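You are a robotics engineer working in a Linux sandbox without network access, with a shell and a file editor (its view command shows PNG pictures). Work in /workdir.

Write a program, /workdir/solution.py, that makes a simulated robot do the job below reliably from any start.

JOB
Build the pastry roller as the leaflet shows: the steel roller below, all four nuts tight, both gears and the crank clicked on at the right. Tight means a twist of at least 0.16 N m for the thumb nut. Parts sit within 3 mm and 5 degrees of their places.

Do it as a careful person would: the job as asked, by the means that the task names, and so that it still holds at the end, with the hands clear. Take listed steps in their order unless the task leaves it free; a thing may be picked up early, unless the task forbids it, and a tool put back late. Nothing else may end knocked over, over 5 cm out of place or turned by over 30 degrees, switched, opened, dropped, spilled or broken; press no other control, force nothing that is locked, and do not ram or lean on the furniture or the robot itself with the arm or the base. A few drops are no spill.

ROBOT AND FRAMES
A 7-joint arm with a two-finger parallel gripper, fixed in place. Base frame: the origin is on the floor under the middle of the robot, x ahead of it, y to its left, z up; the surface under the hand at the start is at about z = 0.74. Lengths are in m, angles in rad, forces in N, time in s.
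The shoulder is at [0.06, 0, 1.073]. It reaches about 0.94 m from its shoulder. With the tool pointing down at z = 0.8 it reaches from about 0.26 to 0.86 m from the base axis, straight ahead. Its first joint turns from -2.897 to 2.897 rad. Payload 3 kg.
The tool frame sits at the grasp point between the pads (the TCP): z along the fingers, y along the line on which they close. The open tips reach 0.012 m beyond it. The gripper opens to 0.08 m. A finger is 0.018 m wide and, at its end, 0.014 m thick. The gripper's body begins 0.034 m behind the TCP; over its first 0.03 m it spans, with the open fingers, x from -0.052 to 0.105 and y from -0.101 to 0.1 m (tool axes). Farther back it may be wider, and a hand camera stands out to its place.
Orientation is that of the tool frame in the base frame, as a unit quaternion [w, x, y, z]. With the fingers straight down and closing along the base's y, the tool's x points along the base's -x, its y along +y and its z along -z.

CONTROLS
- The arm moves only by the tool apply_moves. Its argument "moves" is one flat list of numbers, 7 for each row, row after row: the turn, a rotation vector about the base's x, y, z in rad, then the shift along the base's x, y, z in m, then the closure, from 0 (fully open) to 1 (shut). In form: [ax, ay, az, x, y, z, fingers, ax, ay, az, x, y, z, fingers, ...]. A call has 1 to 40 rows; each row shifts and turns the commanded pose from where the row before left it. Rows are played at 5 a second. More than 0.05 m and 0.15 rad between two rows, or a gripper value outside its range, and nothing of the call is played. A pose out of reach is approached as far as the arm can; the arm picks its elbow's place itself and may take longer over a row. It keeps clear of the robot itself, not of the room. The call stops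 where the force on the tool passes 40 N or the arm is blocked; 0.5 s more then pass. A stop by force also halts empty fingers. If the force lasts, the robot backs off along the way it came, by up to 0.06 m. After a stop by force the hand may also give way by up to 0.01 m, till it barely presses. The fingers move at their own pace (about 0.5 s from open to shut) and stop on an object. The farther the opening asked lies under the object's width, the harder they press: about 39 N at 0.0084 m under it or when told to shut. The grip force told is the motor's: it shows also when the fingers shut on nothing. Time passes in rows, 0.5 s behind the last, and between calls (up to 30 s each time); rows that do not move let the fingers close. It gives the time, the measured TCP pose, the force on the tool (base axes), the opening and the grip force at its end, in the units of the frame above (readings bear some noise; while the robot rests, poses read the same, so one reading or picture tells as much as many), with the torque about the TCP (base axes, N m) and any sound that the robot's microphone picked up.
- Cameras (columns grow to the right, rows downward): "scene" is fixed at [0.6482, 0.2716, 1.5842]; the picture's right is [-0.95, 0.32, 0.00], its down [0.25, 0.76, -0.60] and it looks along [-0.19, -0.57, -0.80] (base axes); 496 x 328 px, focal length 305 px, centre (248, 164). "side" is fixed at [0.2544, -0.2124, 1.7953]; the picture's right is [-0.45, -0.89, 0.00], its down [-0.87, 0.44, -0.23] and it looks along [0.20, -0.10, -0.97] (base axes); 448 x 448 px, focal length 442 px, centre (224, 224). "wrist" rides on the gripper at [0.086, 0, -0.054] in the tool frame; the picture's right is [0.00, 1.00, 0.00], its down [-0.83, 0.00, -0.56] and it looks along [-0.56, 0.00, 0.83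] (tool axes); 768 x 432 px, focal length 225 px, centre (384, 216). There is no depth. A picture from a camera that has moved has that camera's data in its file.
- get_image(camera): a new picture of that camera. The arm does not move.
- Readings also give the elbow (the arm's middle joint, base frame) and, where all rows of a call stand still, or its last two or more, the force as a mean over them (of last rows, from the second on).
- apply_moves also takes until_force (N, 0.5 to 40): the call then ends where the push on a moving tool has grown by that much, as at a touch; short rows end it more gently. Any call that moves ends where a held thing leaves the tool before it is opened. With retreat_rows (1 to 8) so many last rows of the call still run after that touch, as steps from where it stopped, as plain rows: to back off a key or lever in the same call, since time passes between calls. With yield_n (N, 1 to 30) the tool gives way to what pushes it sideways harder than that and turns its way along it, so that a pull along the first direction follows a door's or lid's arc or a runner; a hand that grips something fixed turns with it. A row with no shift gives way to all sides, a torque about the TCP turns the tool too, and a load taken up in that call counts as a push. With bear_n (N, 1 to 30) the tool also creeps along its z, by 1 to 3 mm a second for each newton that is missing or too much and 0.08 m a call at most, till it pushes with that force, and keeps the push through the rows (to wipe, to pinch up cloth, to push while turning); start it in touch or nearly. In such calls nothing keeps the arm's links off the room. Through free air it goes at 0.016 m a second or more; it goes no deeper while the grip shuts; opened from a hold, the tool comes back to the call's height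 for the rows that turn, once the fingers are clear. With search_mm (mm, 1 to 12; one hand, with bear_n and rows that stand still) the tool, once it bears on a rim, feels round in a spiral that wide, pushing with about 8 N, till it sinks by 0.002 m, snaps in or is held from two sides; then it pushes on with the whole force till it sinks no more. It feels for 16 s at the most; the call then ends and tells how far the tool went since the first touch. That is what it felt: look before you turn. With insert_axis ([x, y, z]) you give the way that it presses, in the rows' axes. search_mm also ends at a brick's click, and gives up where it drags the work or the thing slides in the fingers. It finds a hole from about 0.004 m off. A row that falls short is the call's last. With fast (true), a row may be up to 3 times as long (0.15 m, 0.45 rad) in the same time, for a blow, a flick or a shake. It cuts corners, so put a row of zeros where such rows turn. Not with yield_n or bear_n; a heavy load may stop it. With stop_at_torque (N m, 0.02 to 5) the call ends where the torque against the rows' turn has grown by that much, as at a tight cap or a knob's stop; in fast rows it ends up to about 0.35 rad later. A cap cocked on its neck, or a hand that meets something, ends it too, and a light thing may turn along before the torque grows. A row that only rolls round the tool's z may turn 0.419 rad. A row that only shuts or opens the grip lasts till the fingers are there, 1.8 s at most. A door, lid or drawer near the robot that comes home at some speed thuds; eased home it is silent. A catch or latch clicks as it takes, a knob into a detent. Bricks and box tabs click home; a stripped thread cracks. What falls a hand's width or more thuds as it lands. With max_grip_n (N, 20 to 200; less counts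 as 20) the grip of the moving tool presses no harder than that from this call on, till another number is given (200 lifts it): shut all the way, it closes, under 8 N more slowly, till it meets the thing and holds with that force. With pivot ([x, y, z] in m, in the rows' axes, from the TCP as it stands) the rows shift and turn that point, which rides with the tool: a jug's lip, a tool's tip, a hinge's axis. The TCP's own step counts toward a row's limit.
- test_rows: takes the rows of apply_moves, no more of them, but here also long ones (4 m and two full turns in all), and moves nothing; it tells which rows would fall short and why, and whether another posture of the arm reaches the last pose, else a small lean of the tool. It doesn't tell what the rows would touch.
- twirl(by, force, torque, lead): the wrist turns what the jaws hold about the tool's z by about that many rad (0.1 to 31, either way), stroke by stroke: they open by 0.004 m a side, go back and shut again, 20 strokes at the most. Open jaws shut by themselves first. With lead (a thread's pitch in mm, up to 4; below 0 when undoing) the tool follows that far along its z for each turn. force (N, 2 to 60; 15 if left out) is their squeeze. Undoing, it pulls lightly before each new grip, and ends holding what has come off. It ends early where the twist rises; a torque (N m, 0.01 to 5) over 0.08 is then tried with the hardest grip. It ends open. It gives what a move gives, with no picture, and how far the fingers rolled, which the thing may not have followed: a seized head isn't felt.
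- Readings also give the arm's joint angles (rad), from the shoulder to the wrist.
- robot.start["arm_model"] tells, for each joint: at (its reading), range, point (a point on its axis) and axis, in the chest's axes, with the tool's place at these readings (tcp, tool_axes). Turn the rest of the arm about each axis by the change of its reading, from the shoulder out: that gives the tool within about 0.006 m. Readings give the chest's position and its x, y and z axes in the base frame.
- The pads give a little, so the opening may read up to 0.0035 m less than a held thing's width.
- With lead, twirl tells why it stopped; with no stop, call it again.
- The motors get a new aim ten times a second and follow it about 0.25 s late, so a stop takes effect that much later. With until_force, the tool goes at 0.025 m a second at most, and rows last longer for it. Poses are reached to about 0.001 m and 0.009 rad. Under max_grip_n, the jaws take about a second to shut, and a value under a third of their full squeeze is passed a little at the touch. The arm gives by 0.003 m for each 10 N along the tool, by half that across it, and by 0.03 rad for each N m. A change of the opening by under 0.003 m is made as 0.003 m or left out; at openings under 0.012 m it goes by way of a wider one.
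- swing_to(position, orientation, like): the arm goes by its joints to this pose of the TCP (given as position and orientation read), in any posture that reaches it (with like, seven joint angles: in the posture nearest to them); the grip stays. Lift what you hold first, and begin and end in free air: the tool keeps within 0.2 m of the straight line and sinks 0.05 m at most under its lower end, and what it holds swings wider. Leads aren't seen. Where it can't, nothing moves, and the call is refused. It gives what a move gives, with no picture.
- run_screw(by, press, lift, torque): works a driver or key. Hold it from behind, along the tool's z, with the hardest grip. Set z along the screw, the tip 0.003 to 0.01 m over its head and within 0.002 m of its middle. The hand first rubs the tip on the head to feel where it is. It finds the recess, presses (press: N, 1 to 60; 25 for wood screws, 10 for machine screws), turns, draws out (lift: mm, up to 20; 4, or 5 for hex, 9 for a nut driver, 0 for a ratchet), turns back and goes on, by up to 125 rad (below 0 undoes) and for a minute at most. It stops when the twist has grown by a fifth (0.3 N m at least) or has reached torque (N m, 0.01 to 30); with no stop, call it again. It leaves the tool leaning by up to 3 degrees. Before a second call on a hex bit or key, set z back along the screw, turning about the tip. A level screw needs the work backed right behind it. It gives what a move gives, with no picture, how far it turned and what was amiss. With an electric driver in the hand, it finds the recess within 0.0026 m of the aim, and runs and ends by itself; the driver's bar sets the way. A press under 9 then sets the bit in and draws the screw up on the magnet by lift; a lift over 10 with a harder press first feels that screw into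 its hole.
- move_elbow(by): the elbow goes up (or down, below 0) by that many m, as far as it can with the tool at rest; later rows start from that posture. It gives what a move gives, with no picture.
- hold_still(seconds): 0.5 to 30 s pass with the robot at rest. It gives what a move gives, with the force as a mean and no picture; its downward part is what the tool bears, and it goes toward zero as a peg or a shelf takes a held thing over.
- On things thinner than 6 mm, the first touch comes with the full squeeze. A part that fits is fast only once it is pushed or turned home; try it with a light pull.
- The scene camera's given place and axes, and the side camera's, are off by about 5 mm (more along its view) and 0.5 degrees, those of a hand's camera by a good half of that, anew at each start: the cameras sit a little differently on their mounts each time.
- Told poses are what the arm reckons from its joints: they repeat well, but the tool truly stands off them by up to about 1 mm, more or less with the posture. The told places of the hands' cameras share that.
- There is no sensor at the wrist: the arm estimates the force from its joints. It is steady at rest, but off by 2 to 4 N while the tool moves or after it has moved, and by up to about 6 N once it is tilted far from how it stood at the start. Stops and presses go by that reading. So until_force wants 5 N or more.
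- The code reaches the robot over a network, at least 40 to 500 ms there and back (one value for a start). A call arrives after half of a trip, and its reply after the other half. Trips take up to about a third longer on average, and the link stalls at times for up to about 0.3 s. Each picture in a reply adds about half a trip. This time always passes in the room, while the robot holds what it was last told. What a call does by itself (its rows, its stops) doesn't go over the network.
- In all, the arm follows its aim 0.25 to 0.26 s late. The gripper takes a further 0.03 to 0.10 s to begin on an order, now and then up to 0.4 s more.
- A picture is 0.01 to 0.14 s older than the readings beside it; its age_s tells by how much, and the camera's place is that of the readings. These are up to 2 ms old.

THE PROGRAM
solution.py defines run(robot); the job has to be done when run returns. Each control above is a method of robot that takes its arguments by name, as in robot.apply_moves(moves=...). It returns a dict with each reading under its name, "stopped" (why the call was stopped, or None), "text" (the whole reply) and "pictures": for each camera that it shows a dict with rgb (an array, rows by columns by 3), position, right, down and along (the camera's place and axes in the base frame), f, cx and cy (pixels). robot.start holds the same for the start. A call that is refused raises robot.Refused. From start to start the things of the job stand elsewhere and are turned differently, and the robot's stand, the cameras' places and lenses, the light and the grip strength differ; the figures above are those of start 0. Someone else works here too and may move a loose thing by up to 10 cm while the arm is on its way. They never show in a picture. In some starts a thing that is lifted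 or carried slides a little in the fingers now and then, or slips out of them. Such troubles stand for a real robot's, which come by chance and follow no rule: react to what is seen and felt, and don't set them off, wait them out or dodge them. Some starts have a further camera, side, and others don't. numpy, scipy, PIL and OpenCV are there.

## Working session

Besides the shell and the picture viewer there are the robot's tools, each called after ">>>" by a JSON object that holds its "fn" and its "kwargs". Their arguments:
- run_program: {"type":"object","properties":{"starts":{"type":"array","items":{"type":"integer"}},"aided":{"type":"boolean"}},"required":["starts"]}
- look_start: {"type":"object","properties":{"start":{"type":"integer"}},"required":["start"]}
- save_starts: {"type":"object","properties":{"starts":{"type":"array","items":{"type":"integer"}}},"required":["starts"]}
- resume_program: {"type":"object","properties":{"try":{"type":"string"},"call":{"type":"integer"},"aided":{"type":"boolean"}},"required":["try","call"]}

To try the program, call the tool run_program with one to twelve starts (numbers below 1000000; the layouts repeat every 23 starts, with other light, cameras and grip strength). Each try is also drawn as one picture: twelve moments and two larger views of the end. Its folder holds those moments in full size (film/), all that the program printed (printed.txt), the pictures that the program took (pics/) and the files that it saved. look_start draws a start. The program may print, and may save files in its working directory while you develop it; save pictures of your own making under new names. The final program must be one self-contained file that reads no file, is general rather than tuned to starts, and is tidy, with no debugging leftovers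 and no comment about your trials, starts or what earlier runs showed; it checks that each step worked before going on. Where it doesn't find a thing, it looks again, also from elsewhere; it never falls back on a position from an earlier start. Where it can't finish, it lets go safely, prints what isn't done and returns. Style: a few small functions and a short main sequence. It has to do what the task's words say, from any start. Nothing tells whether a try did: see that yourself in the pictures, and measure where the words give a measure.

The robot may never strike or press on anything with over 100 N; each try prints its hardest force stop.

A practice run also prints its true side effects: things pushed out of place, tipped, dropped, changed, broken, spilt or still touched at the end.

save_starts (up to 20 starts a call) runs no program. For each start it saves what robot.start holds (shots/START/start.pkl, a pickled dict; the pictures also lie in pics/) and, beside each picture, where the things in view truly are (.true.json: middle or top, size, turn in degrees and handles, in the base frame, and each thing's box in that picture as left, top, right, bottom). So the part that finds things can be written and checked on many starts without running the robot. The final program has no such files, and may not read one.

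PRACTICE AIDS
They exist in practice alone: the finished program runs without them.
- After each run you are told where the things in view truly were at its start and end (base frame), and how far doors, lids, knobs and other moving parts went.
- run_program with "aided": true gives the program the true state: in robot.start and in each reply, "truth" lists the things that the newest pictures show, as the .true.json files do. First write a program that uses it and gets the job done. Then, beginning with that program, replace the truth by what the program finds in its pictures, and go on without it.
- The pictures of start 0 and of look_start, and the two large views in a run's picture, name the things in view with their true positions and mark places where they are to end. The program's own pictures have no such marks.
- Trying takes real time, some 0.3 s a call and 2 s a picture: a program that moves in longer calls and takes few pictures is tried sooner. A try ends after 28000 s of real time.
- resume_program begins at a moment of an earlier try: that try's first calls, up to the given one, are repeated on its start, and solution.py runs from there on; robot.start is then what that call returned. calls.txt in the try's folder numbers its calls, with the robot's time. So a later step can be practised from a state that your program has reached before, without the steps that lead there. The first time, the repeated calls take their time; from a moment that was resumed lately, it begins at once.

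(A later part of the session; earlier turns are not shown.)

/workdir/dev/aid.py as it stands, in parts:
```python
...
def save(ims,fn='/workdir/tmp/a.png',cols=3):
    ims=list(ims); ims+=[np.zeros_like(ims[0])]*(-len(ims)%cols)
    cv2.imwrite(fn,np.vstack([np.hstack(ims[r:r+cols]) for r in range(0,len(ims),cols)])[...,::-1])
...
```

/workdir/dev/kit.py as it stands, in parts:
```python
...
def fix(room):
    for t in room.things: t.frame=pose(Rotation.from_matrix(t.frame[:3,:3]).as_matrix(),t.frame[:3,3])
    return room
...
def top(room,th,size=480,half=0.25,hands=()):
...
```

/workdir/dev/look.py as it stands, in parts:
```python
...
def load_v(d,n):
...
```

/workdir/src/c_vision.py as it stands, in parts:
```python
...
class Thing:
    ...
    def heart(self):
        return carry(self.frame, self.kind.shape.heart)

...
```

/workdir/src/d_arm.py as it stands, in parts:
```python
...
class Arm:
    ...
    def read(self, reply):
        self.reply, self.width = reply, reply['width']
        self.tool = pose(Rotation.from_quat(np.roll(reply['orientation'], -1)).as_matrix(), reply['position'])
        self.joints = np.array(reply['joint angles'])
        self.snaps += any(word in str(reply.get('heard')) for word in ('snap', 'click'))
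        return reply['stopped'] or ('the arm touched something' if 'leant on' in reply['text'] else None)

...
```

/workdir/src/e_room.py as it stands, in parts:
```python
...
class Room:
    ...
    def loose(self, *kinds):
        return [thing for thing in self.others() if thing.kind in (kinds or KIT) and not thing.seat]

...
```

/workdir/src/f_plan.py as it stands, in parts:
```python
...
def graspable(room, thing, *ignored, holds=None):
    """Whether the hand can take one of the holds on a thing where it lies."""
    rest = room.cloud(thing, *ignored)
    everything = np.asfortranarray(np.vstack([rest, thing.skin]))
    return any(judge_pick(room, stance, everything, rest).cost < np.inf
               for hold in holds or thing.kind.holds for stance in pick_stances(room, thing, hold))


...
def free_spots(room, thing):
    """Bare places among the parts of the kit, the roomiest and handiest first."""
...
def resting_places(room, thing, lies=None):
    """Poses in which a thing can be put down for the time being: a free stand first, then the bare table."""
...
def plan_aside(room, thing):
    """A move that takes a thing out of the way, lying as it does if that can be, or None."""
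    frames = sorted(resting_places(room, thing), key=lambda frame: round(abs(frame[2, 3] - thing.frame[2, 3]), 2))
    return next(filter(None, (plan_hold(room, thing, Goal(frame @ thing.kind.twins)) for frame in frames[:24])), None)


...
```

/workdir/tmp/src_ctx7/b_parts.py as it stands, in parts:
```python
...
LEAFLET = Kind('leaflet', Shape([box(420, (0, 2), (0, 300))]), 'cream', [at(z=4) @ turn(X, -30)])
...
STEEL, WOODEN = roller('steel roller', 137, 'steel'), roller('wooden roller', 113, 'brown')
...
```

```bash
cd /workdir; cat src/g_steps.py src/h_main.py
```

```text
# ---------------------------------------------------------------- taking and letting go

SHOVES = either_way((0, 0, 0, 9, 0, 0), (0, 0, 0, 0, 9, 0), (0, 0, 12, 0, 0, 0))
SLIDES = either_way((0, 9, 0, 0, 0, 0), (0, 0, 0, 7, 0, 0), (0, 0, 0, 0, 0, 5), (0, 20, 0, 0, 0, 0), (0, 0, 0, 15, 0, 0))


def relook(room, thing):
    """Measures a loose thing anew from the hand's present place; gives the pose change that this makes."""
    view, others, before = room.look(), room.others(thing), thing.frame
    merit = refit(thing, view, ON_TABLE, others, SHOVES) * np.clip(2 * paint_share(thing, [view], others), 0.6, 1)
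    if merit > DOUBTFUL and turn_about(thing, [view], others):
        raise Trouble(f'the {thing.kind.name} lies the other way round')
    thing.frame = min(thing.frame @ thing.kind.twins, key=lambda frame: apart(before, frame)[1])
    note('relook', round(merit, 2), rel(before, thing.frame).round(1))
    distance, angle = apart(before, thing.frame)
    moved = distance > 6 * MM or angle > 8
    if merit < (FAIR if moved else DOUBTFUL):
        thing.frame = before
        if thing not in room.fresh:
            room.forget(thing)
            raise Trouble(f'the {thing.kind.name} is not as it was')
    elif moved:
        raise Trouble(f'the {thing.kind.name} has moved')
    return thing.frame @ inverse(before)


def withdraw(room, distance=0.05):
    """Takes the open hand out by the first straight way that is clear, or else by the roomiest."""
    arm, cloud = room.arm, room.cloud()

    def roominess(way):
        poses = [shift(step * way) @ arm.tool for step in np.linspace(6 * MM, distance, 7)]
        reached = arm.model.solve(poses[-1], arm.joints) is not None
        return min(MARGIN, *(room.clearance(tool, arm.opening, cloud) for tool in poses)) - (not reached)

    back, inward = -arm.tool[:3, 2], unit((arm.model.shoulder - arm.tool[:3, 3]) * (1, 1, 0))
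    way = max([back, Z, unit(back + Z), unit(back * (1, 1, 0)), unit(Z + inward)], key=roominess)
    arm.move(shift(distance * way) @ arm.aim, pace=0.015)


def sight(room):
    """Measures how the held thing sits in the fingers, believing in a slide only on good grounds; gives the picture."""
    view, thing, before = room.look(), room.held, room.in_hand
    slid, others, axes = Thing(thing.kind, thing.frame), room.others(), view.tool[:3, :3]
    merit = fit(thing, [view], STEADY, others, (4, 3, 2, 1.5, 1.5), axes)
    other = refit(slid, view, IN_HAND, others, SLIDES, axes)
    if other > max(merit + 0.06, DOUBTFUL) and all(len(view.outline(one, others)) >= 48 for one in (thing, slid)):
        thing.frame = slid.frame
    room.in_hand = inverse(view.tool) @ thing.frame
    note('sight', round(merit, 2), round(other, 2), rel(inverse(before), inverse(room.in_hand)).round(1), view=view)
    return view


def pick(room, plan):
    """Takes a thing as planned and lifts it."""
    arm, thing, width = room.arm, plan.thing, plan.hold.width
    arm.opening = plan.pick.opening
    room.misses.append(plan.pick.tool)
    room.travel(plan.pick.tool @ at(z=-50), plan.pick.tool)
    room.misses.pop()
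    tool, room.fresh = relook(room, thing) @ plan.pick.tool, []
    stopped = arm.steer(tool, pace=0.01, until_force=12)
    if not stopped or apart(tool, arm.tool)[0] < 3 * MM:
        arm.jaws(*np.arange(arm.opening - 3 * MM, width - 3 * MM, -3 * MM), 0, 0)
    note('grip', stopped, round((arm.width - width) / MM, 1))
    if not width - 4.5 * MM < arm.width < width + 2 * MM or arm.width < 1.5 * MM:
        room.misses.append(plan.pick.tool)
        arm.jaws(plan.pick.opening)
        room.forget(thing)
        raise Trouble(f'the grip on the {thing.kind.name} failed')
    room.held, room.in_hand, room.grip, room.origin = thing, inverse(plan.hold.frame), width, (thing.frame, tool)
    room.misses = []
    if thing.kind is FEED:
        room.lost += [(kind, thing.heart) for kind in KIT if kind.holds and room.lacks(kind)]
    room.expect_free(arm.move(shift(0.045 * Z) @ arm.aim, pace=0.015))
    sight(room)


def let_go(room):
    room.held = None
    room.arm.jaws(room.grip + 2 * MM, room.grip + PLAY)
    withdraw(room)


def hover(room, goal):
    """Brings the held thing to where its way to the goal begins; gives the picture, its place and the stance."""
    hold = Hold(inverse(room.in_hand), room.grip, 0)
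    stance = best_place(room, hold, goal._replace(margin=0.3 * MM), room.cloud())
    if stance.cost == np.inf:
        raise Trouble(f'the {room.held.kind.name} does not sit well in the hand')
    target = stance.tool @ room.in_hand
    room.travel(*(shift(-back * goal.way) @ stance.tool for back in (goal.lead, stance.short)))
    return sight(room), target, stance.short


def put_down(room, goal):
    """Sets the held thing down at a resting place."""
    thing, (_, target, short) = room.held, hover(room, goal)
    room.arm.steer(shift((short or -2 * MM) * Z) @ target @ inverse(room.in_hand), pace=0.005, until_force=8)
    room.expect_held()
    thing.frame = target
    let_go(room)


def shove(room, plan):
    """Pushes a thing along with the shut fingers; it has to be looked for again after that."""
    arm, thing = room.arm, plan.thing
    arm.opening = 3 * MM
    room.travel(at(z=50) @ plan.pick.tool, plan.place.tool)
    stopped = arm.steer(plan.pick.tool, pace=0.005, until_force=8) or arm.move(plan.place.tool, pace=0.005, until_force=15)
    note('shoved', (arm.tool - plan.place.tool)[:3, 3] / MM, arm.reply['force'], stopped)
    thing.frame = shift((arm.tool - plan.pick.tool)[:3, 3] * (1, 1, 0)) @ thing.frame
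    room.forget(thing)
    withdraw(room)


# ---------------------------------------------------------------- fitting

HOME, TWIST = 1.9 * MM, 0.25
TWIRLING = holds((0, 0, 5.5), 28, Y, -Z, (0, 2, -2, 4, -4))


def track_base(room, views):
    """Follows the base through small shifts; tells whether the pictures show it about where it was."""
    others = [thing for thing in room.things if thing is not room.base]
    steady, shifted = Thing(room.base.kind, room.base.frame), Thing(room.base.kind, room.base.frame)
    merit = fit(steady, views, (0.05, 0.05, 0.2, 1.5, 1.5, 0.5), others, (4, 3, 2, 1.5, 1.5))
    other = fit(shifted, views, (0.1, 0.1, 5, 5, 5, 0.5), others, (16, 12, 8, 6, 4, 3, 2, 1.5, 1.5))
    note('base', round(merit, 2), round(other, 2), rel(room.base.frame, steady.frame).round(1)[2:], rel(room.base.frame, shifted.frame).round(1)[2:])
    if max(merit, other) > DOUBTFUL:
        room.move_base(shifted.frame if other > merit + 0.05 else steady.frame)
    return max(merit, other) > DOUBTFUL


def view_base(room, point):
    """Pictures of a point of the base from three sides, which also settle where the base stands now."""
    views, kind = looks(room, point, ((-60, 55), (0, 50), (60, 55)), 0.2), room.base.kind
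    if not track_base(room, views):
        wide = looks(room, room.base.heart + 0.05 * Z, ((-50, 60), (0, 56), (50, 60)), 0.32)
        places = [(view, room.on_table(room.base.heart), 0.15) for view in wide]
        for merit, base in candidates(kind, kind.rests, places, wide, [])[:1]:
            note('base found', round(merit, 2), rel(room.base.frame, base.frame).round(1))
            room.move_base(base.frame if merit > DOUBTFUL else room.base.frame)
    return views


def lacking(room, thing, seat):
    """How far a thing stands before its seat, along the way in."""
    return (inverse(room.base.frame) @ thing.frame - seat.frame)[:3, 3] @ -seat.way


def insert(room, seat):
    """Lines the held part up with its guide by sight and pushes it along; tells whether it went."""
    arm, thing, goal, snaps = room.arm, room.held, goal_at(room, seat), room.arm.snaps
    view, target, short = hover(room, goal)
    target, must_click = inverse(room.base.frame) @ target, seat.kind in CLICKING and not short
    if not track_base(room, [view]):
        view_base(room, room.base.heart + 0.08 * Z)
        return False

    def tool_at(back):
        return room.base.frame @ shift(-back * seat.way) @ target @ inverse(room.in_hand)

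    for back in (14 * MM, 4 * MM):
        room.expect_free(arm.steer(tool_at(seat.entry + back), pace=0.01))
        sight(room)
    arm.steer(tool_at(short or -3 * MM), pace=0.005, until_force=seat.push)
    for attempt in range(4):
        room.expect_held()
        sight(room)
        note('went', round(lacking(room, thing, seat) / MM, 1), round(short / MM, 1), arm.reply['force'], arm.snaps)
        if arm.snaps > snaps if must_click else lacking(room, thing, seat) < short + seat.leeway:
            return True
        if attempt == 0 and lacking(room, thing, seat) > seat.entry - 6 * MM:
            arm.move(rest=3, bear_n=10, search_mm=4, insert_axis=goal.way.tolist())
            room.expect_held()
        if attempt < 3 and np.array(arm.reply['force']) @ -goal.way < 15:
            rest = lacking(room, Thing(thing.kind, arm.tool @ room.in_hand), seat) - (short or -3 * MM)
            arm.move(shift(rest * goal.way) @ arm.aim, pace=0.004, until_force=seat.push)
    arm.move(shift((lacking(room, thing, seat) - goal.lead) * goal.way) @ arm.aim, pace=0.01)
    room.expect_held()
    return False


def deliver(room, seat):
    thing, snaps = room.held, room.arm.snaps
    if not any(insert(room, seat) for _ in range(3)):
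        raise Trouble(f'the {thing.kind.name} does not go on')
    thing.seat, thing.fast = seat, room.arm.snaps > snaps
    let_go(room)


def match_on_guide(room, seat, views):
    """The part on the guide of a seat that best explains the pictures, as (merit, thing)."""
    others = [thing for thing in room.others() if thing.seat is not seat]
    backs = np.arange(0, seat.entry + 2 * MM, 3 * MM if len(seat.kind.fits) == 1 else 8 * MM)
    things = [Thing(seat.kind, room.base.frame @ shift(-back * seat.way) @ seat.frame @ spin)
              for back in backs for spin in seat.kind.fits]
    return max(((settle(thing, views, others, (2,) * 6) - 0.04 * (lacking(room, thing, seat) > HOME), thing)
                for thing in things), key=score)


def inspect(room, seat):
    """Finds how far the part on a seat's guide is from home, looking from more sides if it seems not to be."""
    views = [room.look()]
    merit, seen = match_on_guide(room, seat, views)
    note('inspect', round(merit, 2), rel(room.base.frame @ seat.frame, seen.frame).round(1), view=views[0], things=[seen])
    if merit < SURE or lacking(room, seen, seat) > HOME * (1 + (seat.kind in CLICKING)):
        views = view_base(room, seen.heart)
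        merit, seen = match_on_guide(room, seat, views)
        note('again', round(merit, 2), rel(room.base.frame @ seat.frame, seen.frame).round(1), view=views[-1], things=[seen])
    turn_about(seen, views, [thing for thing in room.others() if thing.seat is not seat])
    return seen if merit > FAIR else None


def press_home(room, thing):
    """Pushes a part along its guide with the fingertips."""
    arm, goal, cloud = room.arm, goal_at(room, thing.seat), room.cloud(thing)
    goal, snaps = goal._replace(lead=lacking(room, thing, thing.seat) + 15 * MM), arm.snaps
    goal = goal._replace(slide=0 if thing.kind in CLICKING else goal.lead - 18 * MM)
    stance = min((best_place(room, push, goal, cloud) for push in thing.kind.pushes), key=score, default=Stance(np.inf))
    if stance.cost < np.inf:
        arm.opening = stance.opening
        start, end = (shift(-back * goal.way) @ stance.tool for back in (goal.lead, stance.short or -4 * MM))
        room.travel(start, end)
        stopped = arm.move(end, pace=0.004, until_force=16)
        note('pressed', round(stance.cost, 1), bool(stopped), arm.reply['force'], arm.snaps, view=True)
        thing.fast = thing.fast or arm.snaps > snaps
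        arm.move(start, pace=0.01)


def tighten(room, nut):
    """Runs a nut down its post till the twist is reached."""
    arm, height = room.arm, lacking(room, nut, nut.seat)
    leaning = (best_place(room, hold, goal_at(room, nut.seat), room.cloud(nut)) for hold in TWIRLING)
    stance = next((stance for stance in leaning if stance.cost < np.inf), None)
    if not stance:
        raise Hopeless('the thumb nut is out of reach')
    arm.opening = stance.opening
    room.travel(shift((height + 0.03) * Z) @ stance.tool, stance.tool)
    for _ in range(6):
        room.expect_free(arm.steer(shift(height * Z) @ stance.tool, pace=0.01))
        stopped = arm.act('twirl', by=15, lead=PITCH, torque=TWIST)
        height = max(height - arm.reply['fingers rolled'] / (2 * np.pi) * PITCH * MM, 0)
        note('twirl', stopped, arm.reply['fingers rolled'], round(height / MM, 1), round((arm.tool - stance.tool)[2, 3] / MM, 1))
        if stopped:
            nut.fast = 'torque asked for' in stopped
            break
    withdraw(room)


def secure(room, seat):
    """Checks the part on a seat; tells whether it is home and fast, and otherwise works on it."""
    thing, seen = room.seated(seat), inspect(room, seat)
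    if not seen or lacking(room, seen, seat) > seat.entry - 3 * MM:
        room.forget(thing)
        raise Trouble(f'the {seat.kind.name} is not on its guide')
    thing.frame = seen.frame
    if min(apart(thing.frame, frame)[1] for frame in goal_at(room, seat).frames) > 90:
        thing.seat, room.fresh = None, [thing]
        raise Trouble(f'the {seat.kind.name} is the wrong way round')
    if seat.kind in CLICKING and thing.fast:
        return True
    if lacking(room, thing, seat) < HOME and (thing.fast or seat.kind not in (NUT, *CLICKING)):
        return True
    if seat.kind is NUT:
        tighten(room, thing)
    elif seat.kind.pushes:
        press_home(room, thing)
    else:
        thing.seat, room.fresh = None, [thing]
    return False


def put_back(room):
    """Sets the held thing down where it came from, or else at a resting place, or else just as it was taken."""
    thing, hold, cloud = room.held, Hold(inverse(room.in_hand), room.grip, 0), room.cloud()
    for frame in [room.origin[0], *resting_places(room, thing)]:
        goal = Goal(frame @ thing.kind.twins)
        if best_place(room, hold, goal, cloud).cost < np.inf:
            return put_down(room, goal)
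    room.travel(shift(0.06 * Z) @ room.origin[1], room.origin[1])
    room.arm.steer(room.origin[1], pace=0.005, until_force=8)
    room.forget(thing)
    let_go(room)


def recover(room, seat):
    """After a trouble: measures the base anew, frees the hand, and notices a part that fell onto its guide."""
    if not room.held and room.clearance(room.arm.tool, room.arm.opening, room.cloud()) < 20 * MM:
        withdraw(room)
    views = view_base(room, carry(room.base.frame, seat.frame[:3, 3]))
    if room.held:
        put_back(room)
    elif room.lacks(seat.kind) and not room.seated(seat):
        merit, seen = match_on_guide(room, seat, views)
        if merit > FAIR and lacking(room, seen, seat) < seat.entry - 3 * MM:
            seen.seat = seat
            room.things.append(seen)


def fetch(room, seat):
    """Moves one part: to the seat if that can be, else so as to prepare that."""
    lost, room.lost = room.lost, []
    for kind, point in lost:
        if room.lacks(kind):
            find_near(room, kind, point)
    if not room.loose(seat.kind):
        find(room, seat.kind)
    plan = plan_step(room, seat)
    if not plan:
        for thing in room.loose(seat.kind):
            room.spurned.append(thing.heart)
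            room.forget(thing)
        room.misses = []
        raise Trouble(f'the {seat.kind.name} cannot be gripped')
    if not plan.hold:
        return shove(room, plan)
    note('plan', plan.thing.kind.name, bool(plan.goal.seat), round(plan.cost, 1), rel(np.eye(4), plan.hold.frame).round(0))
    pick(room, plan)
    if plan.goal.seat:
        deliver(room, seat)
    else:
        put_down(room, plan.goal)


def fill(room, seat):
    """Gets a part into a seat, starting over from what can be seen whenever a step goes wrong."""
    troubles, troubled = collections.Counter(), False
    for _ in range(40):
        try:
            if troubled:
                recover(room, seat)
                troubled = False
            elif not room.seated(seat):
                fetch(room, seat)
            elif secure(room, seat):
                return room.merge(room.seated(seat))
        except Trouble as trouble:
            print(f'{seat.kind.name}: {trouble}')
            note('TROUBLE', str(trouble), view=True)
            troubles[str(trouble)] += 1
            if troubles[str(trouble)] > 5 or isinstance(trouble, Hopeless):
                raise
            troubled = True
    raise Trouble(f'the {seat.kind.name} is not fitted')


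# ---------------------------------------------------------------- the job

def stand_clear(room):
    """Sets down whatever is held and takes the hand up, away from the work."""
    for _ in range(3):
        with contextlib.suppress(Trouble):
            if room.held:
                put_back(room)
            top = room.climb(room.arm.joints, room.table + 0.3, room.cloud())
            if top is not None:
                room.arm.move(room.arm.model.forward(top)[0])
            return


def run(robot):
    room = Room(robot)
    try:
        survey(room)
        for seat in SEATS:
            fill(room, seat)
        print('The pastry roller is built.')
    except Trouble as trouble:
        print(f'Stopped because {trouble}. Not fitted:', ', '.join(seat.kind.name for seat in SEATS[len(room.built):]))
    stand_clear(room)
```

```bash
cd /workdir; cat dev/lg.sh; sh dev/lg.sh 036 0 170 | tail -40; echo; sh dev/lg.sh 036 5 170 | tail -30
```

```text
for d in /workdir/runs/$1_start${2:-*}; do echo "== ${d##*_}"; grep -E 'DROP|TROUBLE|spot|doubted|GAVE|END|shoved|missing|pressed|base found|plan .* False' $d/log.txt | sed 's/the force on the tool passed its limit at 40 N.*/40N/; s/TROUBLE the /T /; s/ bearing//; s/\[[^]]*\] 0.0 $//' | cut -c1-${3:-96}; done
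== start0
#92 spot thumb nut 0.67 [ 37. -46. 75.] [-0. -0. 1.] err 103 [1]
#104 spot thumb nut 0.74 [ 21. -43. 75.] [ 0. -0.1 1. ] err 3 [2]
#117 spot double 0.68 [ 66. -31. 76.] [-0. -0. 1.] err 1 [3]
#129 spot cover 0.73 [67. 2. 75.] [0. 0. 1.] err 1 [4]
#142 spot steel roller 0.71 [ 38. -24. 77.] [ 0. -0. -1.] err 1 [5]
#155 spot cross bar 0.69 [ 58. -10. 76.] [0. 0. 1.] err 1 [6]
#155 missing [] 
#164 DROP bottom 0.3 
#165 T bottom slipped out [8]
#191 spot bottom 0.78 [ 61. -23. 75.] [-0. 0. 1.] err 0 [9]
#200 T grip on the bottom failed [10]
#227 spot bottom 0.77 [ 58. -17. 75.] [-0. -0. 1.] err 1 [11]
#240 spot bottom 0.75 [ 58. -17. 75.] [-0. 0. 1.] err 1 [12]
#293 DROP steel roller 0.6 
#294 T steel roller slipped out [26]
#320 doubted wooden roller 
#320 spot wooden roller 0.64 [ 42. -27. 77.] [-0. 0. -1.] err 1 [27]
#359 spot steel roller 0.7 [ 44. -31. 76.] [ 0. -0. 1.] err 2 [28]
#372 spot steel roller 0.58 [ 44. -31. 76.] [0. 0. 1.] err 1 [29]
#373 T steel roller cannot be gripped [30]
#399 spot steel roller 0.64 [ 44. -31. 76.] [-0. -0. -1.] err 1 [31]
#400 T steel roller cannot be gripped [32]
#745 T steel roller is not to be seen [33]
#745 GAVE UP the steel roller is not to be seen 

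== start5
#78 missing [] 
#199 DROP double 0.85 
#200 T double slipped out [32]
#225 spot double 0.75 [77. 11. 75.] [-0.9 0. -0.4] err 2 [33]
#238 spot double 0.76 [77. 11. 75.] [-0.9 0. -0.4] err 1 [34]
#239 T double cannot be gripped [35]
#265 spot double 0.75 [77. 11. 75.] [-0.9 -0.  0.4] err 1 [36]
#266 T double cannot be gripped [37]
#292 spot double 0.54 [85. 5. 76.] [-0.8 -0.4 -0.5] err 97 [38]
#318 spot double 0.5 [79. 3. 91.] [-1. 0. 0.] err 175 [39]
#344 spot double 0.59 [85. 14. 76.] [-0.8 -0.1 -0.5] err 90 [40]
#605 T double is not to be seen [41]
#605 GAVE UP the double is not to be seen 
```

```bash
cd /workdir; cat dev/kit.py | head -120; cat dev/build.py; cat dev/r_drop.py; cat dev/full.py | head -120
```

```text
exec(open('/workdir/dev/look.py').read().replace("__name__=='__main__':\n    ims","False:\n    ims"))
def fix(room):
    for t in room.things: t.frame=pose(Rotation.from_matrix(t.frame[:3,:3]).as_matrix(),t.frame[:3,3])
    return room
def state(run,tag): return fix(load_room(_g.glob(f'/workdir/runs/{run}/state_{tag}_*')[0]))
def chain(room,seat):
    for k in range(5):
        t0=time.time(); plan=plan_step(room,seat)
        if not plan: print('NONE',f'{time.time()-t0:.0f}s'); return False
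        plan.thing.frame=plan.place.tool@inverse(plan.hold.frame)
        print(plan.thing.kind.name,bool(plan.goal.seat),round(plan.cost,1),rel(np.eye(4),plan.hold.frame).round(0),plan.thing.frame[2,:3].round(1),f'{time.time()-t0:.0f}s',flush=True)
        if plan.goal.seat: return True
def truth_things(s):
    T={}
    for f in _g.glob(f'/workdir/shots/{s}/pics/*.true.json'):
        for t in json.load(open(f))['things']: T[(t['name'],tuple(np.round(t['centre'],2)))]=t
    return list(T.values())
def middle(th):
    sh=th.kind.shape; return carry(th.frame,(sh.low.min(0)+sh.high.max(0))/2)
def compare(room,s):
    T=truth_things(s%23); out=[]
    for th in room.things:
        c=[np.array(t['centre']) for t in T if t['name']==th.kind.name]
        if len(c)==KIT[th.kind]>0:
            d=min(np.linalg.norm(x-middle(th)) for x in c)
            if d>0.005: out.append(f'{th.kind.name} {d*1000:.0f}mm {middle(th).round(2)}')
    return out,[k.name for k in KIT if room.lacks(k)],[t.kind.name for t in room.things if t.kind is LEAFLET]
def survey_views(run,room):
    n=int(_g.glob(f'/workdir/runs/{run}/state_0_*')[0].split('_')[-1][:-4])
    k=sum(1 for l in open(f'/workdir/runs/{run}/calls.log') if 'get_image' in l and int(l.split()[0][1:])<=n)
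    fs=[f for f in sorted(_g.glob(f'/workdir/runs/{run}/pics/*wrist.png'),key=picno) if not f.split('/')[-1].startswith('000')][:k]
    return [run_view(f,room.lens) for f in fs]
def views_between(run,lens,n0,n1):
    L=[l for l in open(f'/workdir/runs/{run}/calls.log')]; W={}; w=0.08; ns=[]
    for l in L:
        if '| width: ' in l: w=float(l.split('| width: ')[1].split()[0])
        if 'get_image' in l: ns.append((int(l.split()[0][1:]),w))
    fs=[f for f in sorted(_g.glob(f'/workdir/runs/{run}/pics/*wrist.png'),key=picno) if picno(f)]
    fs=fs[len(fs)-len(ns):]
    return [run_view(f,lens,max(w,1e-4)) for f,(n,w) in zip(fs,ns) if n0<=n<=n1]
def top(room,th,size=480,half=0.25,hands=()):
    im=np.full((size,size,3),235,np.uint8); c=th.heart[:2]; k=size/(2*half)
    P=[(t.skin,t is th) for t in room.things]+[(carry(h,hand(20).skin),2) for h in hands]
    pts=np.vstack([np.c_[p,np.full(len(p),f)] for p,f in P]); pts=pts[np.argsort(pts[:,2]+10*(pts[:,3]==1))]
    for x,y,z,f in pts:
        u,v=int(size/2-(y-c[1])*k),int(size/2-(x-c[0])*k); g=int(np.clip((z-0.74)/0.25,0,1)*255)
        cv2.circle(im,(u,v),2,(255,0,0) if f==1 else (255,160,0) if f==2 else (0,g,255-g),-1)
    s=room.arm.model.shoulder[:2]-c; s=s/np.linalg.norm(s)*60; cv2.arrowedLine(im,(70,70),(int(70-s[1]),int(70-s[0])),(0,0,0),2)
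    return im
def quiet_chain(room,seat):
    out=[]
    for k in range(6):
        plan=plan_step(room,seat)
        if not plan: return out+['NONE']
        th=plan.thing
        if not plan.hold: th.frame=plan.place.tool@inverse(plan.pick.tool)@th.frame; out.append('drag%.0f'%(1000*apart(plan.pick.tool,plan.place.tool)[0])); continue
        th.frame=plan.place.tool@inverse(plan.hold.frame); out.append(f'{th.kind.name[:4]}{plan.cost:.0f}')
        if plan.goal.seat: return out
        c=((th.frame@th.kind.twins)[:,2,:3]@np.array(th.kind.lies)[:,2,:3].T).max(0)
        if c.max()<0.99: th.frame=shift(room.on_table(th.heart))@th.kind.lies[c.argmax()]; out.append('tips')
    return out+['LOOP']
import sys,glob
parts=sorted(glob.glob('/workdir/src/*.py'))
s=''.join(open(p).read() for p in parts)
for extra in sys.argv[1:]: s+='\n\n'+open(extra).read()
open('/workdir/solution.py','w').write(s)
import os as _os2
_rng=np.random.default_rng([SEED,int(_os2.getcwd().split('start')[-1])])
for _i in range(11,15): SEATS[_i]=SEATS[_i]._replace(frame=at(z=7.5)@SEATS[_i].frame,entry=8*MM,leeway=4*MM)
def tighten(room,nut): nut.fast=True
_hover=hover; _seen=[]
def hover(room,goal):
    if goal.seat and not any(s is goal.seat for s in _seen):
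        _seen.append(goal.seat)
        if _rng.random()<PROB:
            arm=room.arm; stance=best_place(room,Hold(inverse(room.in_hand),room.grip,0),goal._replace(margin=0.3*MM),room.cloud())
            if stance.cost<np.inf:
                g=shift(-goal.lead*goal.way)@stance.tool; cloud=room.cloud(); end=room.posture(g,stance.tool,cloud); up,over=room.route(end,0.1,cloud)
                P=[arm.aim]+[arm.model.forward(q)[0] for q in np.linspace(up,over,9)]+[g]; rows=[]
                for a,b in zip(P,P[1:]):
                    st=twist(a,b); n=int(max(np.linalg.norm(st[:3])/0.14,np.linalg.norm(st[3:])/0.045))+1; rows+=[[*(st/n),1]]*n
                L=np.cumsum([np.linalg.norm(r[3:6])+0.03*np.linalg.norm(r[:3]) for r in rows]); f=_rng.random(); k=int(np.searchsorted(L,f*L[-1]))
                rows=np.array(rows[:k+3]+[[0]*6+[1]]*3); rows[max(k-1,0):k+3,6]=1-(room.grip+9*MM)/OPEN
                for i in range(0,len(rows),40): arm.call('apply_moves',moves=rows[i:i+40].ravel().tolist())
                arm.aim=arm.tool; note('DROP',room.held.kind.name,round(f,2),carry(inverse(room.base.frame),arm.tool[:3,3]).round(3)*1000,arm.width); room.expect_held()
    return _hover(room,goal)
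_R={}
def note(*a,view=None,things=None):
    room=_R['room']
    if view is True: view=room.look()
    tag=''
    if view is not None:
        _R['n']=_R.get('n',0)+1; tag=f"[{_R['n']}]"
        _pk.dump(dict(told=view.told,camera=view.camera,focal=view.focal,centre=view.centre,width=room.arm.width,pic=_R['pic'],joints=room.arm.joints,state=pack(room),extra=[(t.kind.name,t.frame) for t in things or []]),open(f"v{_R['n']}.pkl",'wb'))
    if a[0]=='spot':
        sh=things[0].kind.shape; c=carry(things[0].frame,(sh.low.min(0)+sh.high.max(0))/2)
        tag='err %.0f '%(1000*min([np.linalg.norm(np.array(t['centre'])-c) for t in _R.get('truth') or [] if t['name']==a[1]]+[0.999]))+tag
    with open('log.txt','a') as f: print(f'#{room.robot.n}',*[np.array2string(x,separator=' ',precision=1).replace('  ',' ') if isinstance(x,np.ndarray) else x for x in a],tag,file=f)
def true_err(room,seat):
    T=[t for t in _R.get('truth') or [] if t['name']==seat.kind.name]
    if not T: return None
    d=[carry(inverse(room.base.frame),np.array(t['centre']))-seat.frame[:3,3] for t in T]
    return (min(d,key=np.linalg.norm)*1000).round(1)
def dev_room(robot):
    rec=Rec(robot); room=Room(rec); _R['room']=room; _R['pic']=0
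    gi=rec.get_image
    def get_image(**k):
        r=gi(**k); _R['truth']=r.get('truth'); _R['pic']+=1; return r
    rec.get_image=get_image
    return room
def dev_build(room,first=0,last=99):
    t0=_tm.process_time(); w0=_tm.time()
    try:
        for i,seat in list(enumerate(SEATS))[first:last]:
            _pk.dump(pack(room),open(f'state_{i}_{room.robot.n}.pkl','wb')); note('SEAT',i,seat.kind.name,f'cpu {_tm.process_time()-t0:.0f} wall {_tm.time()-w0:.0f}')
            fill(room,seat)
            note('TRUE',true_err(room,seat))
        stand_clear(room); note('END',view=True); print('done')
    except Trouble as e: print('GAVE UP',e); note('GAVE UP',e)
    finally: _pk.dump(pack(room),open(f'state_end_{room.robot.n}.pkl','wb'))
```

```bash
cd /workdir; python3 dev/look.py 036_start0:30 036_start0:29 036_start5:35 036_start5:34; cat dev/look.py
```

```text
exec(open('/workdir/dev/rehearse.py').read().replace("__name__=='__main__'","False"))
def note(*a,**k): print(*a)
def picno(f): return int(f.split('/')[-1].split('_')[0])
def load_v(d,n):
    D=pickle.load(open(f'{d}/v{n}.pkl','rb')); S=D['state']; room=Room(Fake(S['start'])); unpack(room,S)
    fs=sorted(_g.glob(d+'/pics/*wrist.png'),key=picno); 
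    if len(fs)>1 and fs[0].split('/')[-1].startswith('000'): fs=fs[1:]
    v=None
    for f in fs[max(0,D['pic']-8):D['pic']+1]:
        j=json.load(open(f[:-4]+'.json')); j=j.get('camera',j) if isinstance(j.get('camera'),dict) else j
        if np.allclose(j['position'],D['told'][:3,3],atol=1e-7): v=run_view(f,S['lens'],D['width']); v.file=f
    room.arm.tool=room.arm.aim=v.tool; room.arm.width=D['width']; room.arm.joints=D.get('joints',room.arm.model.posture(v.tool))
    return room,v,[Thing(ALLK[k],f) for k,f in D['extra']]
if __name__=='__main__':
    ims=[]
    for a in sys.argv[1:]:
        d,n=a.split(':'); room,v,ex=load_v(_g.glob('/workdir/runs/'+d)[0],n)
        th=ex or ([room.held] if room.held else [])
        ims.append(draw(v,th+[t for t in room.things if t not in th and t.kind is not LEAFLET and not (ex and t.seat and t.kind is ex[0].kind and np.linalg.norm(t.heart-ex[0].heart)<0.05)],zoom=[0] if th else None,size=480))
    save(ims,cols=min(3,len(ims)))
```

View /workdir/tmp/a.png

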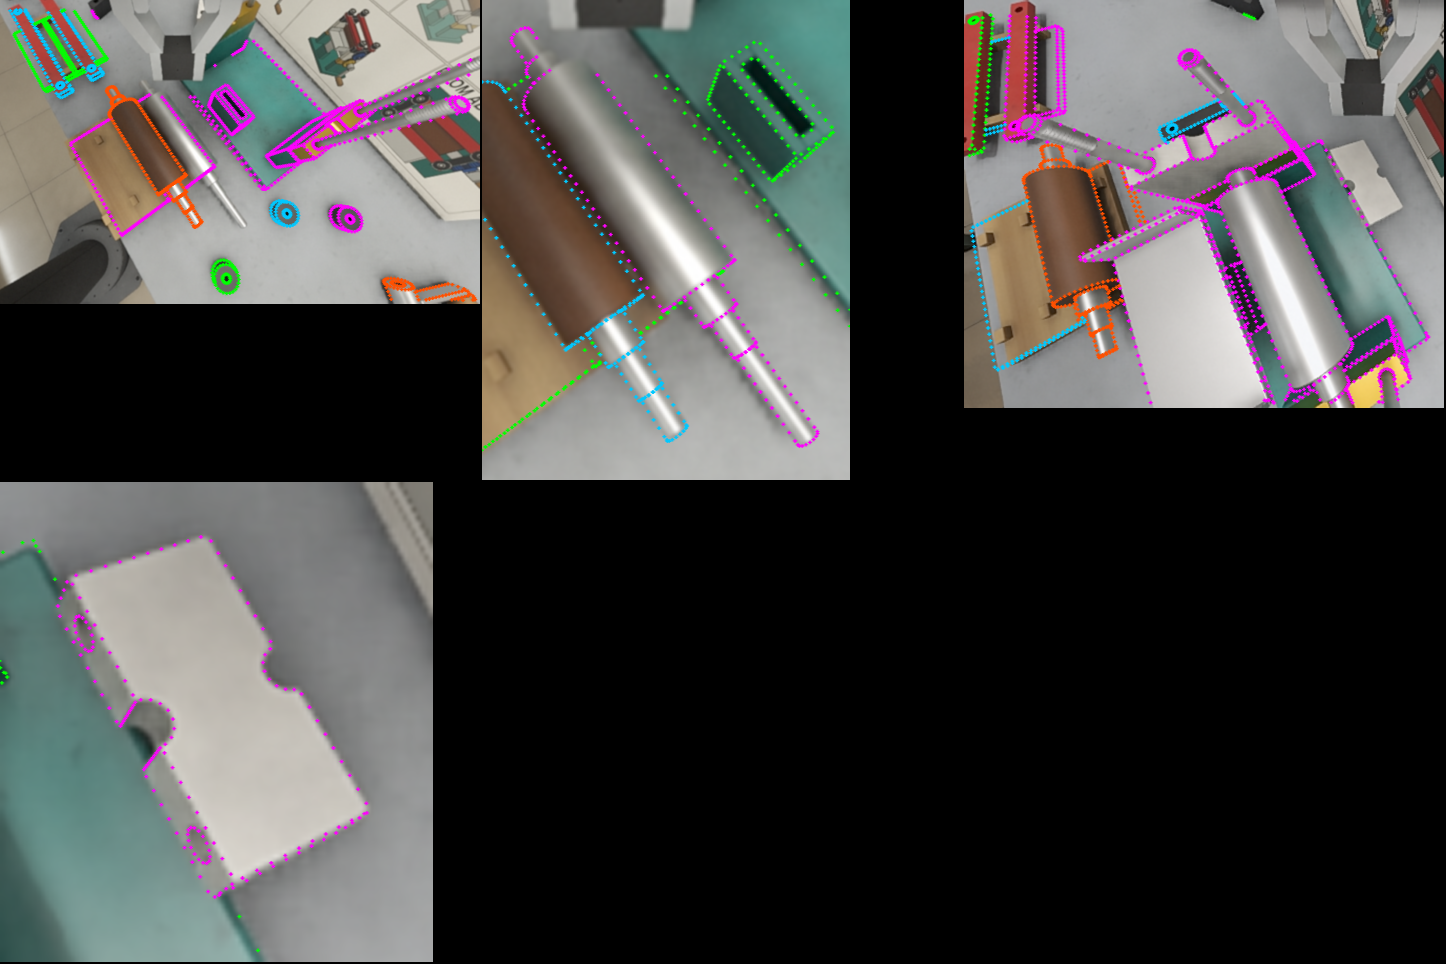

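```bash
cd /workdir; cat > tmp/t60.py <<'E'
exec(open('/workdir/dev/kit.py').read())
room,v,ex=load_v('/workdir/runs/036_start0',29); fix(room)
th=ex[0]; room.things.append(th)
w=room.loose(WOODEN)[0]
for t in (th,w): print(t.kind.name,t.heart.round(3),t.frame[:3,0].round(2))
t0=time.time()
print('graspable steel',graspable(room,th),graspable(room,th,holds=th.kind.spares),'ignoring wooden',graspable(room,th,w),graspable(room,th,w,holds=th.kind.spares),time.time()-t0)
print('graspable wooden',graspable(room,w),graspable(room,w,holds=w.kind.spares),graspable(room,w,th),time.time()-t0)
print('rest',len(resting_places(room,w)),free_spots(room,w))
print('aside',plan_aside(room,w) is not None,time.time()-t0)
ims=[top(room,th)]
room,v,ex=load_v('/workdir/runs/036_start5',34); fix(room)
th=ex[0]; room.things.append(th)
print('graspable',graspable(room,th),graspable(room,th,holds=th.kind.spares),time.time()-t0)
lf=[t for t in room.things if t.kind is LEAFLET]
print('no leaflet',graspable(room,th,*lf),graspable(room,th,*lf,holds=th.kind.spares),time.time()-t0)
ims.append(top(room,th)); save(ims,cols=2)
E
OMP_NUM_THREADS=1 timeout 500 python3 tmp/t60.py
```

```text
steel roller [ 0.44 -0.31  0.76] [-0.71 -0.71  0.  ]
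wooden roller [ 0.42 -0.27  0.77] [-0.71 -0.71 -0.  ]
graspable steel False False ignoring wooden False True 0.9433107376098633
graspable wooden False False True 1.7479448318481445
rest 1 [array([ 0.61, -0.22,  0.74]), array([ 0.28, -0.46,  0.74]), array([ 0.7 , -0.07,  0.74])]
aside False 2.2057552337646484
graspable False False 4.934194087982178
no leaflet False False 7.235374927520752
```

View /workdir/tmp/a.png

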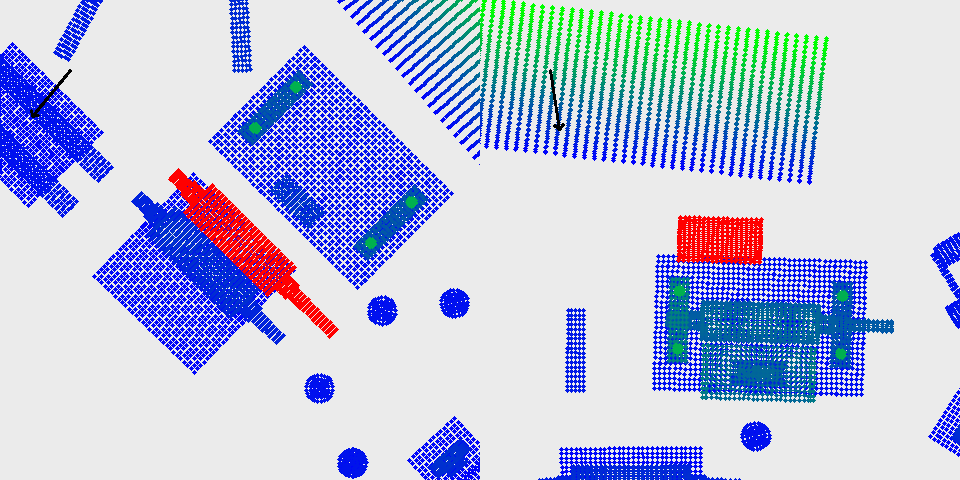

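```bash
cd /workdir; sh dev/lg.sh 036 6 150 | tail -22; echo; sh dev/lg.sh 036 7 150 | tail -22
```

```text
#787 T cover slipped out [90]
#814 spot cover 0.75 [52. 4. 75.] [0. 0. 1.] err 2 [91]
#844 DROP cover 0.12 
#845 T cover slipped out [99]
#870 spot cover 0.65 [71. -5. 75.] [0. 0. 1.] err 2 [100]
#881 T cover slipped out [102]
#906 spot cover 0.69 [ 77. -14. 75.] [0. 0. 1.] err 2 [103]
#919 spot cover 0.63 [ 77. -14. 75.] [-0. -0. 1.] err 2 [104]
#982 T cover does not go on [127]
#1001 T cover slipped out [129]
#1028 spot cover 0.75 [60. 6. 75.] [-0. -0. 1.] err 2 [130]
#1082 DROP cross bar 0.2 
#1083 T cross bar slipped out [144]
#1109 spot cross bar 0.73 [39. 5. 76.] [ 0. -0. 1.] err 2 [145]
#1141 DROP thumb nut 0.72 
#1142 T thumb nut slipped out [153]
#1290 DROP thumb nut 0.23 
#1291 T thumb nut slipped out [170]
#1317 spot thumb nut 0.77 [ 42. -34. 75.] [ 0. -0. 1.] err 1 [171]
#1330 spot thumb nut 0.73 [ 42. -34. 75.] [-0. -0. 1.] err 1 [172]
#1584 T thumb nut is not to be seen [180]
#1584 GAVE UP the thumb nut is not to be seen 

#332 spot feed table 0.71 [41. 78. 83.] [ 0. -0. 1.] err 1 [36]
#363 DROP double 0.0 
#364 T double slipped out [44]
#390 spot double 0.7 [37. 53. 76.] [0. 0. 1.] err 1 [45]
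#542 DROP cross bar 0.61 
#543 T cross bar slipped out [84]
#570 spot cross bar 0.81 [40. 50. 74.] [-0. -0. 1.] err 1 [85]
#583 spot cross bar 0.8 [40. 50. 74.] [-0. 0. 1.] err 1 [86]
#613 DROP thumb nut 0.69 
#614 T thumb nut slipped out [94]
#640 spot thumb nut 0.78 [67. 27. 75.] [-0. 0. 1.] err 1 [95]
#653 spot thumb nut 0.65 [67. 27. 75.] [0. 0. 1.] err 1 [96]
#684 DROP thumb nut 0.82 
#685 T thumb nut slipped out [105]
#886 spot thumb nut 0.49 [59. 33. 75.] [-0.2 0.8 0.6] err 186 [120]
#886 plan thumb nut False 9.7 [-127. -127.  -0.  0.  -0.  12.] 
#912 T thumb nut is not as it was [123]
#938 spot thumb nut 0.56 [44. 59. 74.] [ 0.1 -0.3 1. ] err 237 [124]
#975 T thumb nut is not on its guide [132]
#1014 spot thumb nut 0.53 [71. 40. 90.] [-0. 0. -1.] err 60 [133]
#1301 T thumb nut is not to be seen [134]
#1301 GAVE UP the thumb nut is not to be seen 
```

```bash
cd /workdir; ls runs/036_start6 | grep -v '^v[0-9]' | tr '\n' ' '; grep -n -A3 -E '^#114[0-3] ' runs/036_start6/calls.log | cut -c1-300 | head -20; grep -E '^#(1141|684) ' runs/036_start6/log.txt runs/036_start7/log.txt; cat tmp/t53.py; tail -c 1500 runs/036_start6/printed.txt
```

```text
calls.log calls.txt film film.png log.txt pics printed.txt solution.py state_0_234.pkl state_10_1072.pkl state_11_1131.pkl state_12_1256.pkl state_13_1281.pkl state_14_1352.pkl state_1_257.pkl state_2_326.pkl state_3_348.pkl state_4_452.pkl state_5_536.pkl state_6_739.pkl state_7_777.pkl state_8_835.pkl state_9_1049.pkl state_end_1584.pkl 1140:#1140 get_image {'camera': 'wrist'} | taken
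1141:#1141 apply_moves {'moves': '14 rows'} | t: 1853.2 | position: [0.5858, -0.1572, 0.9572] | orientation: [-0.001, -0.249, 0.968, -0.002] | force: [0.3, 2.6, -1.8] | mean force: [0.27, 2.68, -1.83] | torque: [-0.36, -0.06, -0.3] | width: 0.0 | finger_force: 30.6 | joint angles: [-0.436, 0.15, 0.1
1142:#1142 get_image {'camera': 'wrist'} | taken
1143:#1143 apply_moves {'moves': '1 rows'} | t: 1854.4 | position: [0.5865, -0.1574, 0.9569] | orientation: [-0.001, -0.249, 0.968, -0.002] | force: [-0.3, 2.3, -1.7] | torque: [-0.37, 0.02, -0.2] | width: 0.0 | finger_force: 30.8 | joint angles: [-0.436, 0.154, 0.148, 2.192, -0.038, 0.798, -0.766]
1144-#1144 swing_to {'position': [0.5807903056045902, -0.12889646999359425, 0.990865611502708], 'like': [-0.3190424479536055, 0.06210519337901391, 0.08106393311964542, 2.2126943840730617, -0.026515193926394613, 0.8648605162836123, 0.16986260542204357], 'orientation': [0.0008593416703744962, 0.194185
1145-#1145 swing_to {'position': [0.5711683753434005, -0.09919602955729911, 1.024273470078415], 'like': [-0.2020848959072109, -0.029789613241972195, 0.014127866239290845, 2.2333887681461233, -0.015030387852789226, 0.9317210325672245, 1.1057252108440871], 'orientation': [0.005593702478568852, 0.59910
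1146-#1146 apply_moves {'moves': '1 rows'} | t: 1859.6 | position: [0.5713, -0.1002, 1.0246] | orientation: [0.007, 0.598, 0.801, -0.003] | force: [-0.3, 2.4, -1.1] | torque: [-0.31, -0.07, -0.2] | width: 0.0 | finger_force: 30.8 | joint angles: [-0.311, -0.031, 0.119, 2.234, -0.009, 0.929, 1.096]
runs/036_start6/log.txt:#1141 DROP thumb nut 0.72 [-53. -32. 216.] 0.0 
runs/036_start7/log.txt:#684 DROP thumb nut 0.82 [-85. 31. 216.] 0.0 
exec(open('/workdir/dev/kit.py').read())
run,vn,n0,n1=sys.argv[1],int(sys.argv[2]),int(sys.argv[3]),int(sys.argv[4])
room,v,ex=load_v('/workdir/runs/'+run,vn)
V=views_between(run,room.lens,n0,n1)[:12]
ims=[]
for v in V:
    im=(255*(np.clip(v.image,0,255)/255.)**0.75).astype(np.uint8).copy()
    if len(sys.argv)>5:
        p=v.project(np.array([[float(x) for x in sys.argv[5:8]]]))[0]; cv2.circle(im,tuple(np.clip(p,-99,999).astype(int)),28,(255,0,255),1)
    ims.append(cv2.resize(im[::-1,::-1][:,60:708],None,fx=0.75,fy=0.75,interpolation=cv2.INTER_AREA))
save(ims,cols=3)
bottom bearing: the bottom bearing slipped out
feed table: the feed table slipped out
double bearing: the double bearing slipped out
double bearing: the double bearing is not as it was
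double bearing: the double bearing slipped out
double bearing: the grip on the double bearing failed
bearing cover: the bearing cover slipped out
bearing cover: the bearing cover slipped out
bearing cover: the bearing cover slipped out
bearing cover: the bearing cover does not go on
bearing cover: the bearing cover slipped out
cross bar: the cross bar slipped out
thumb nut: the thumb nut slipped out
thumb nut: the thumb nut slipped out
thumb nut: the thumb nut is not to be seen
GAVE UP the thumb nut is not to be seen
```

```bash
cd /workdir; python3 tmp/t53.py 036_start6 153 1143 1225
```

```text
(no output)
```

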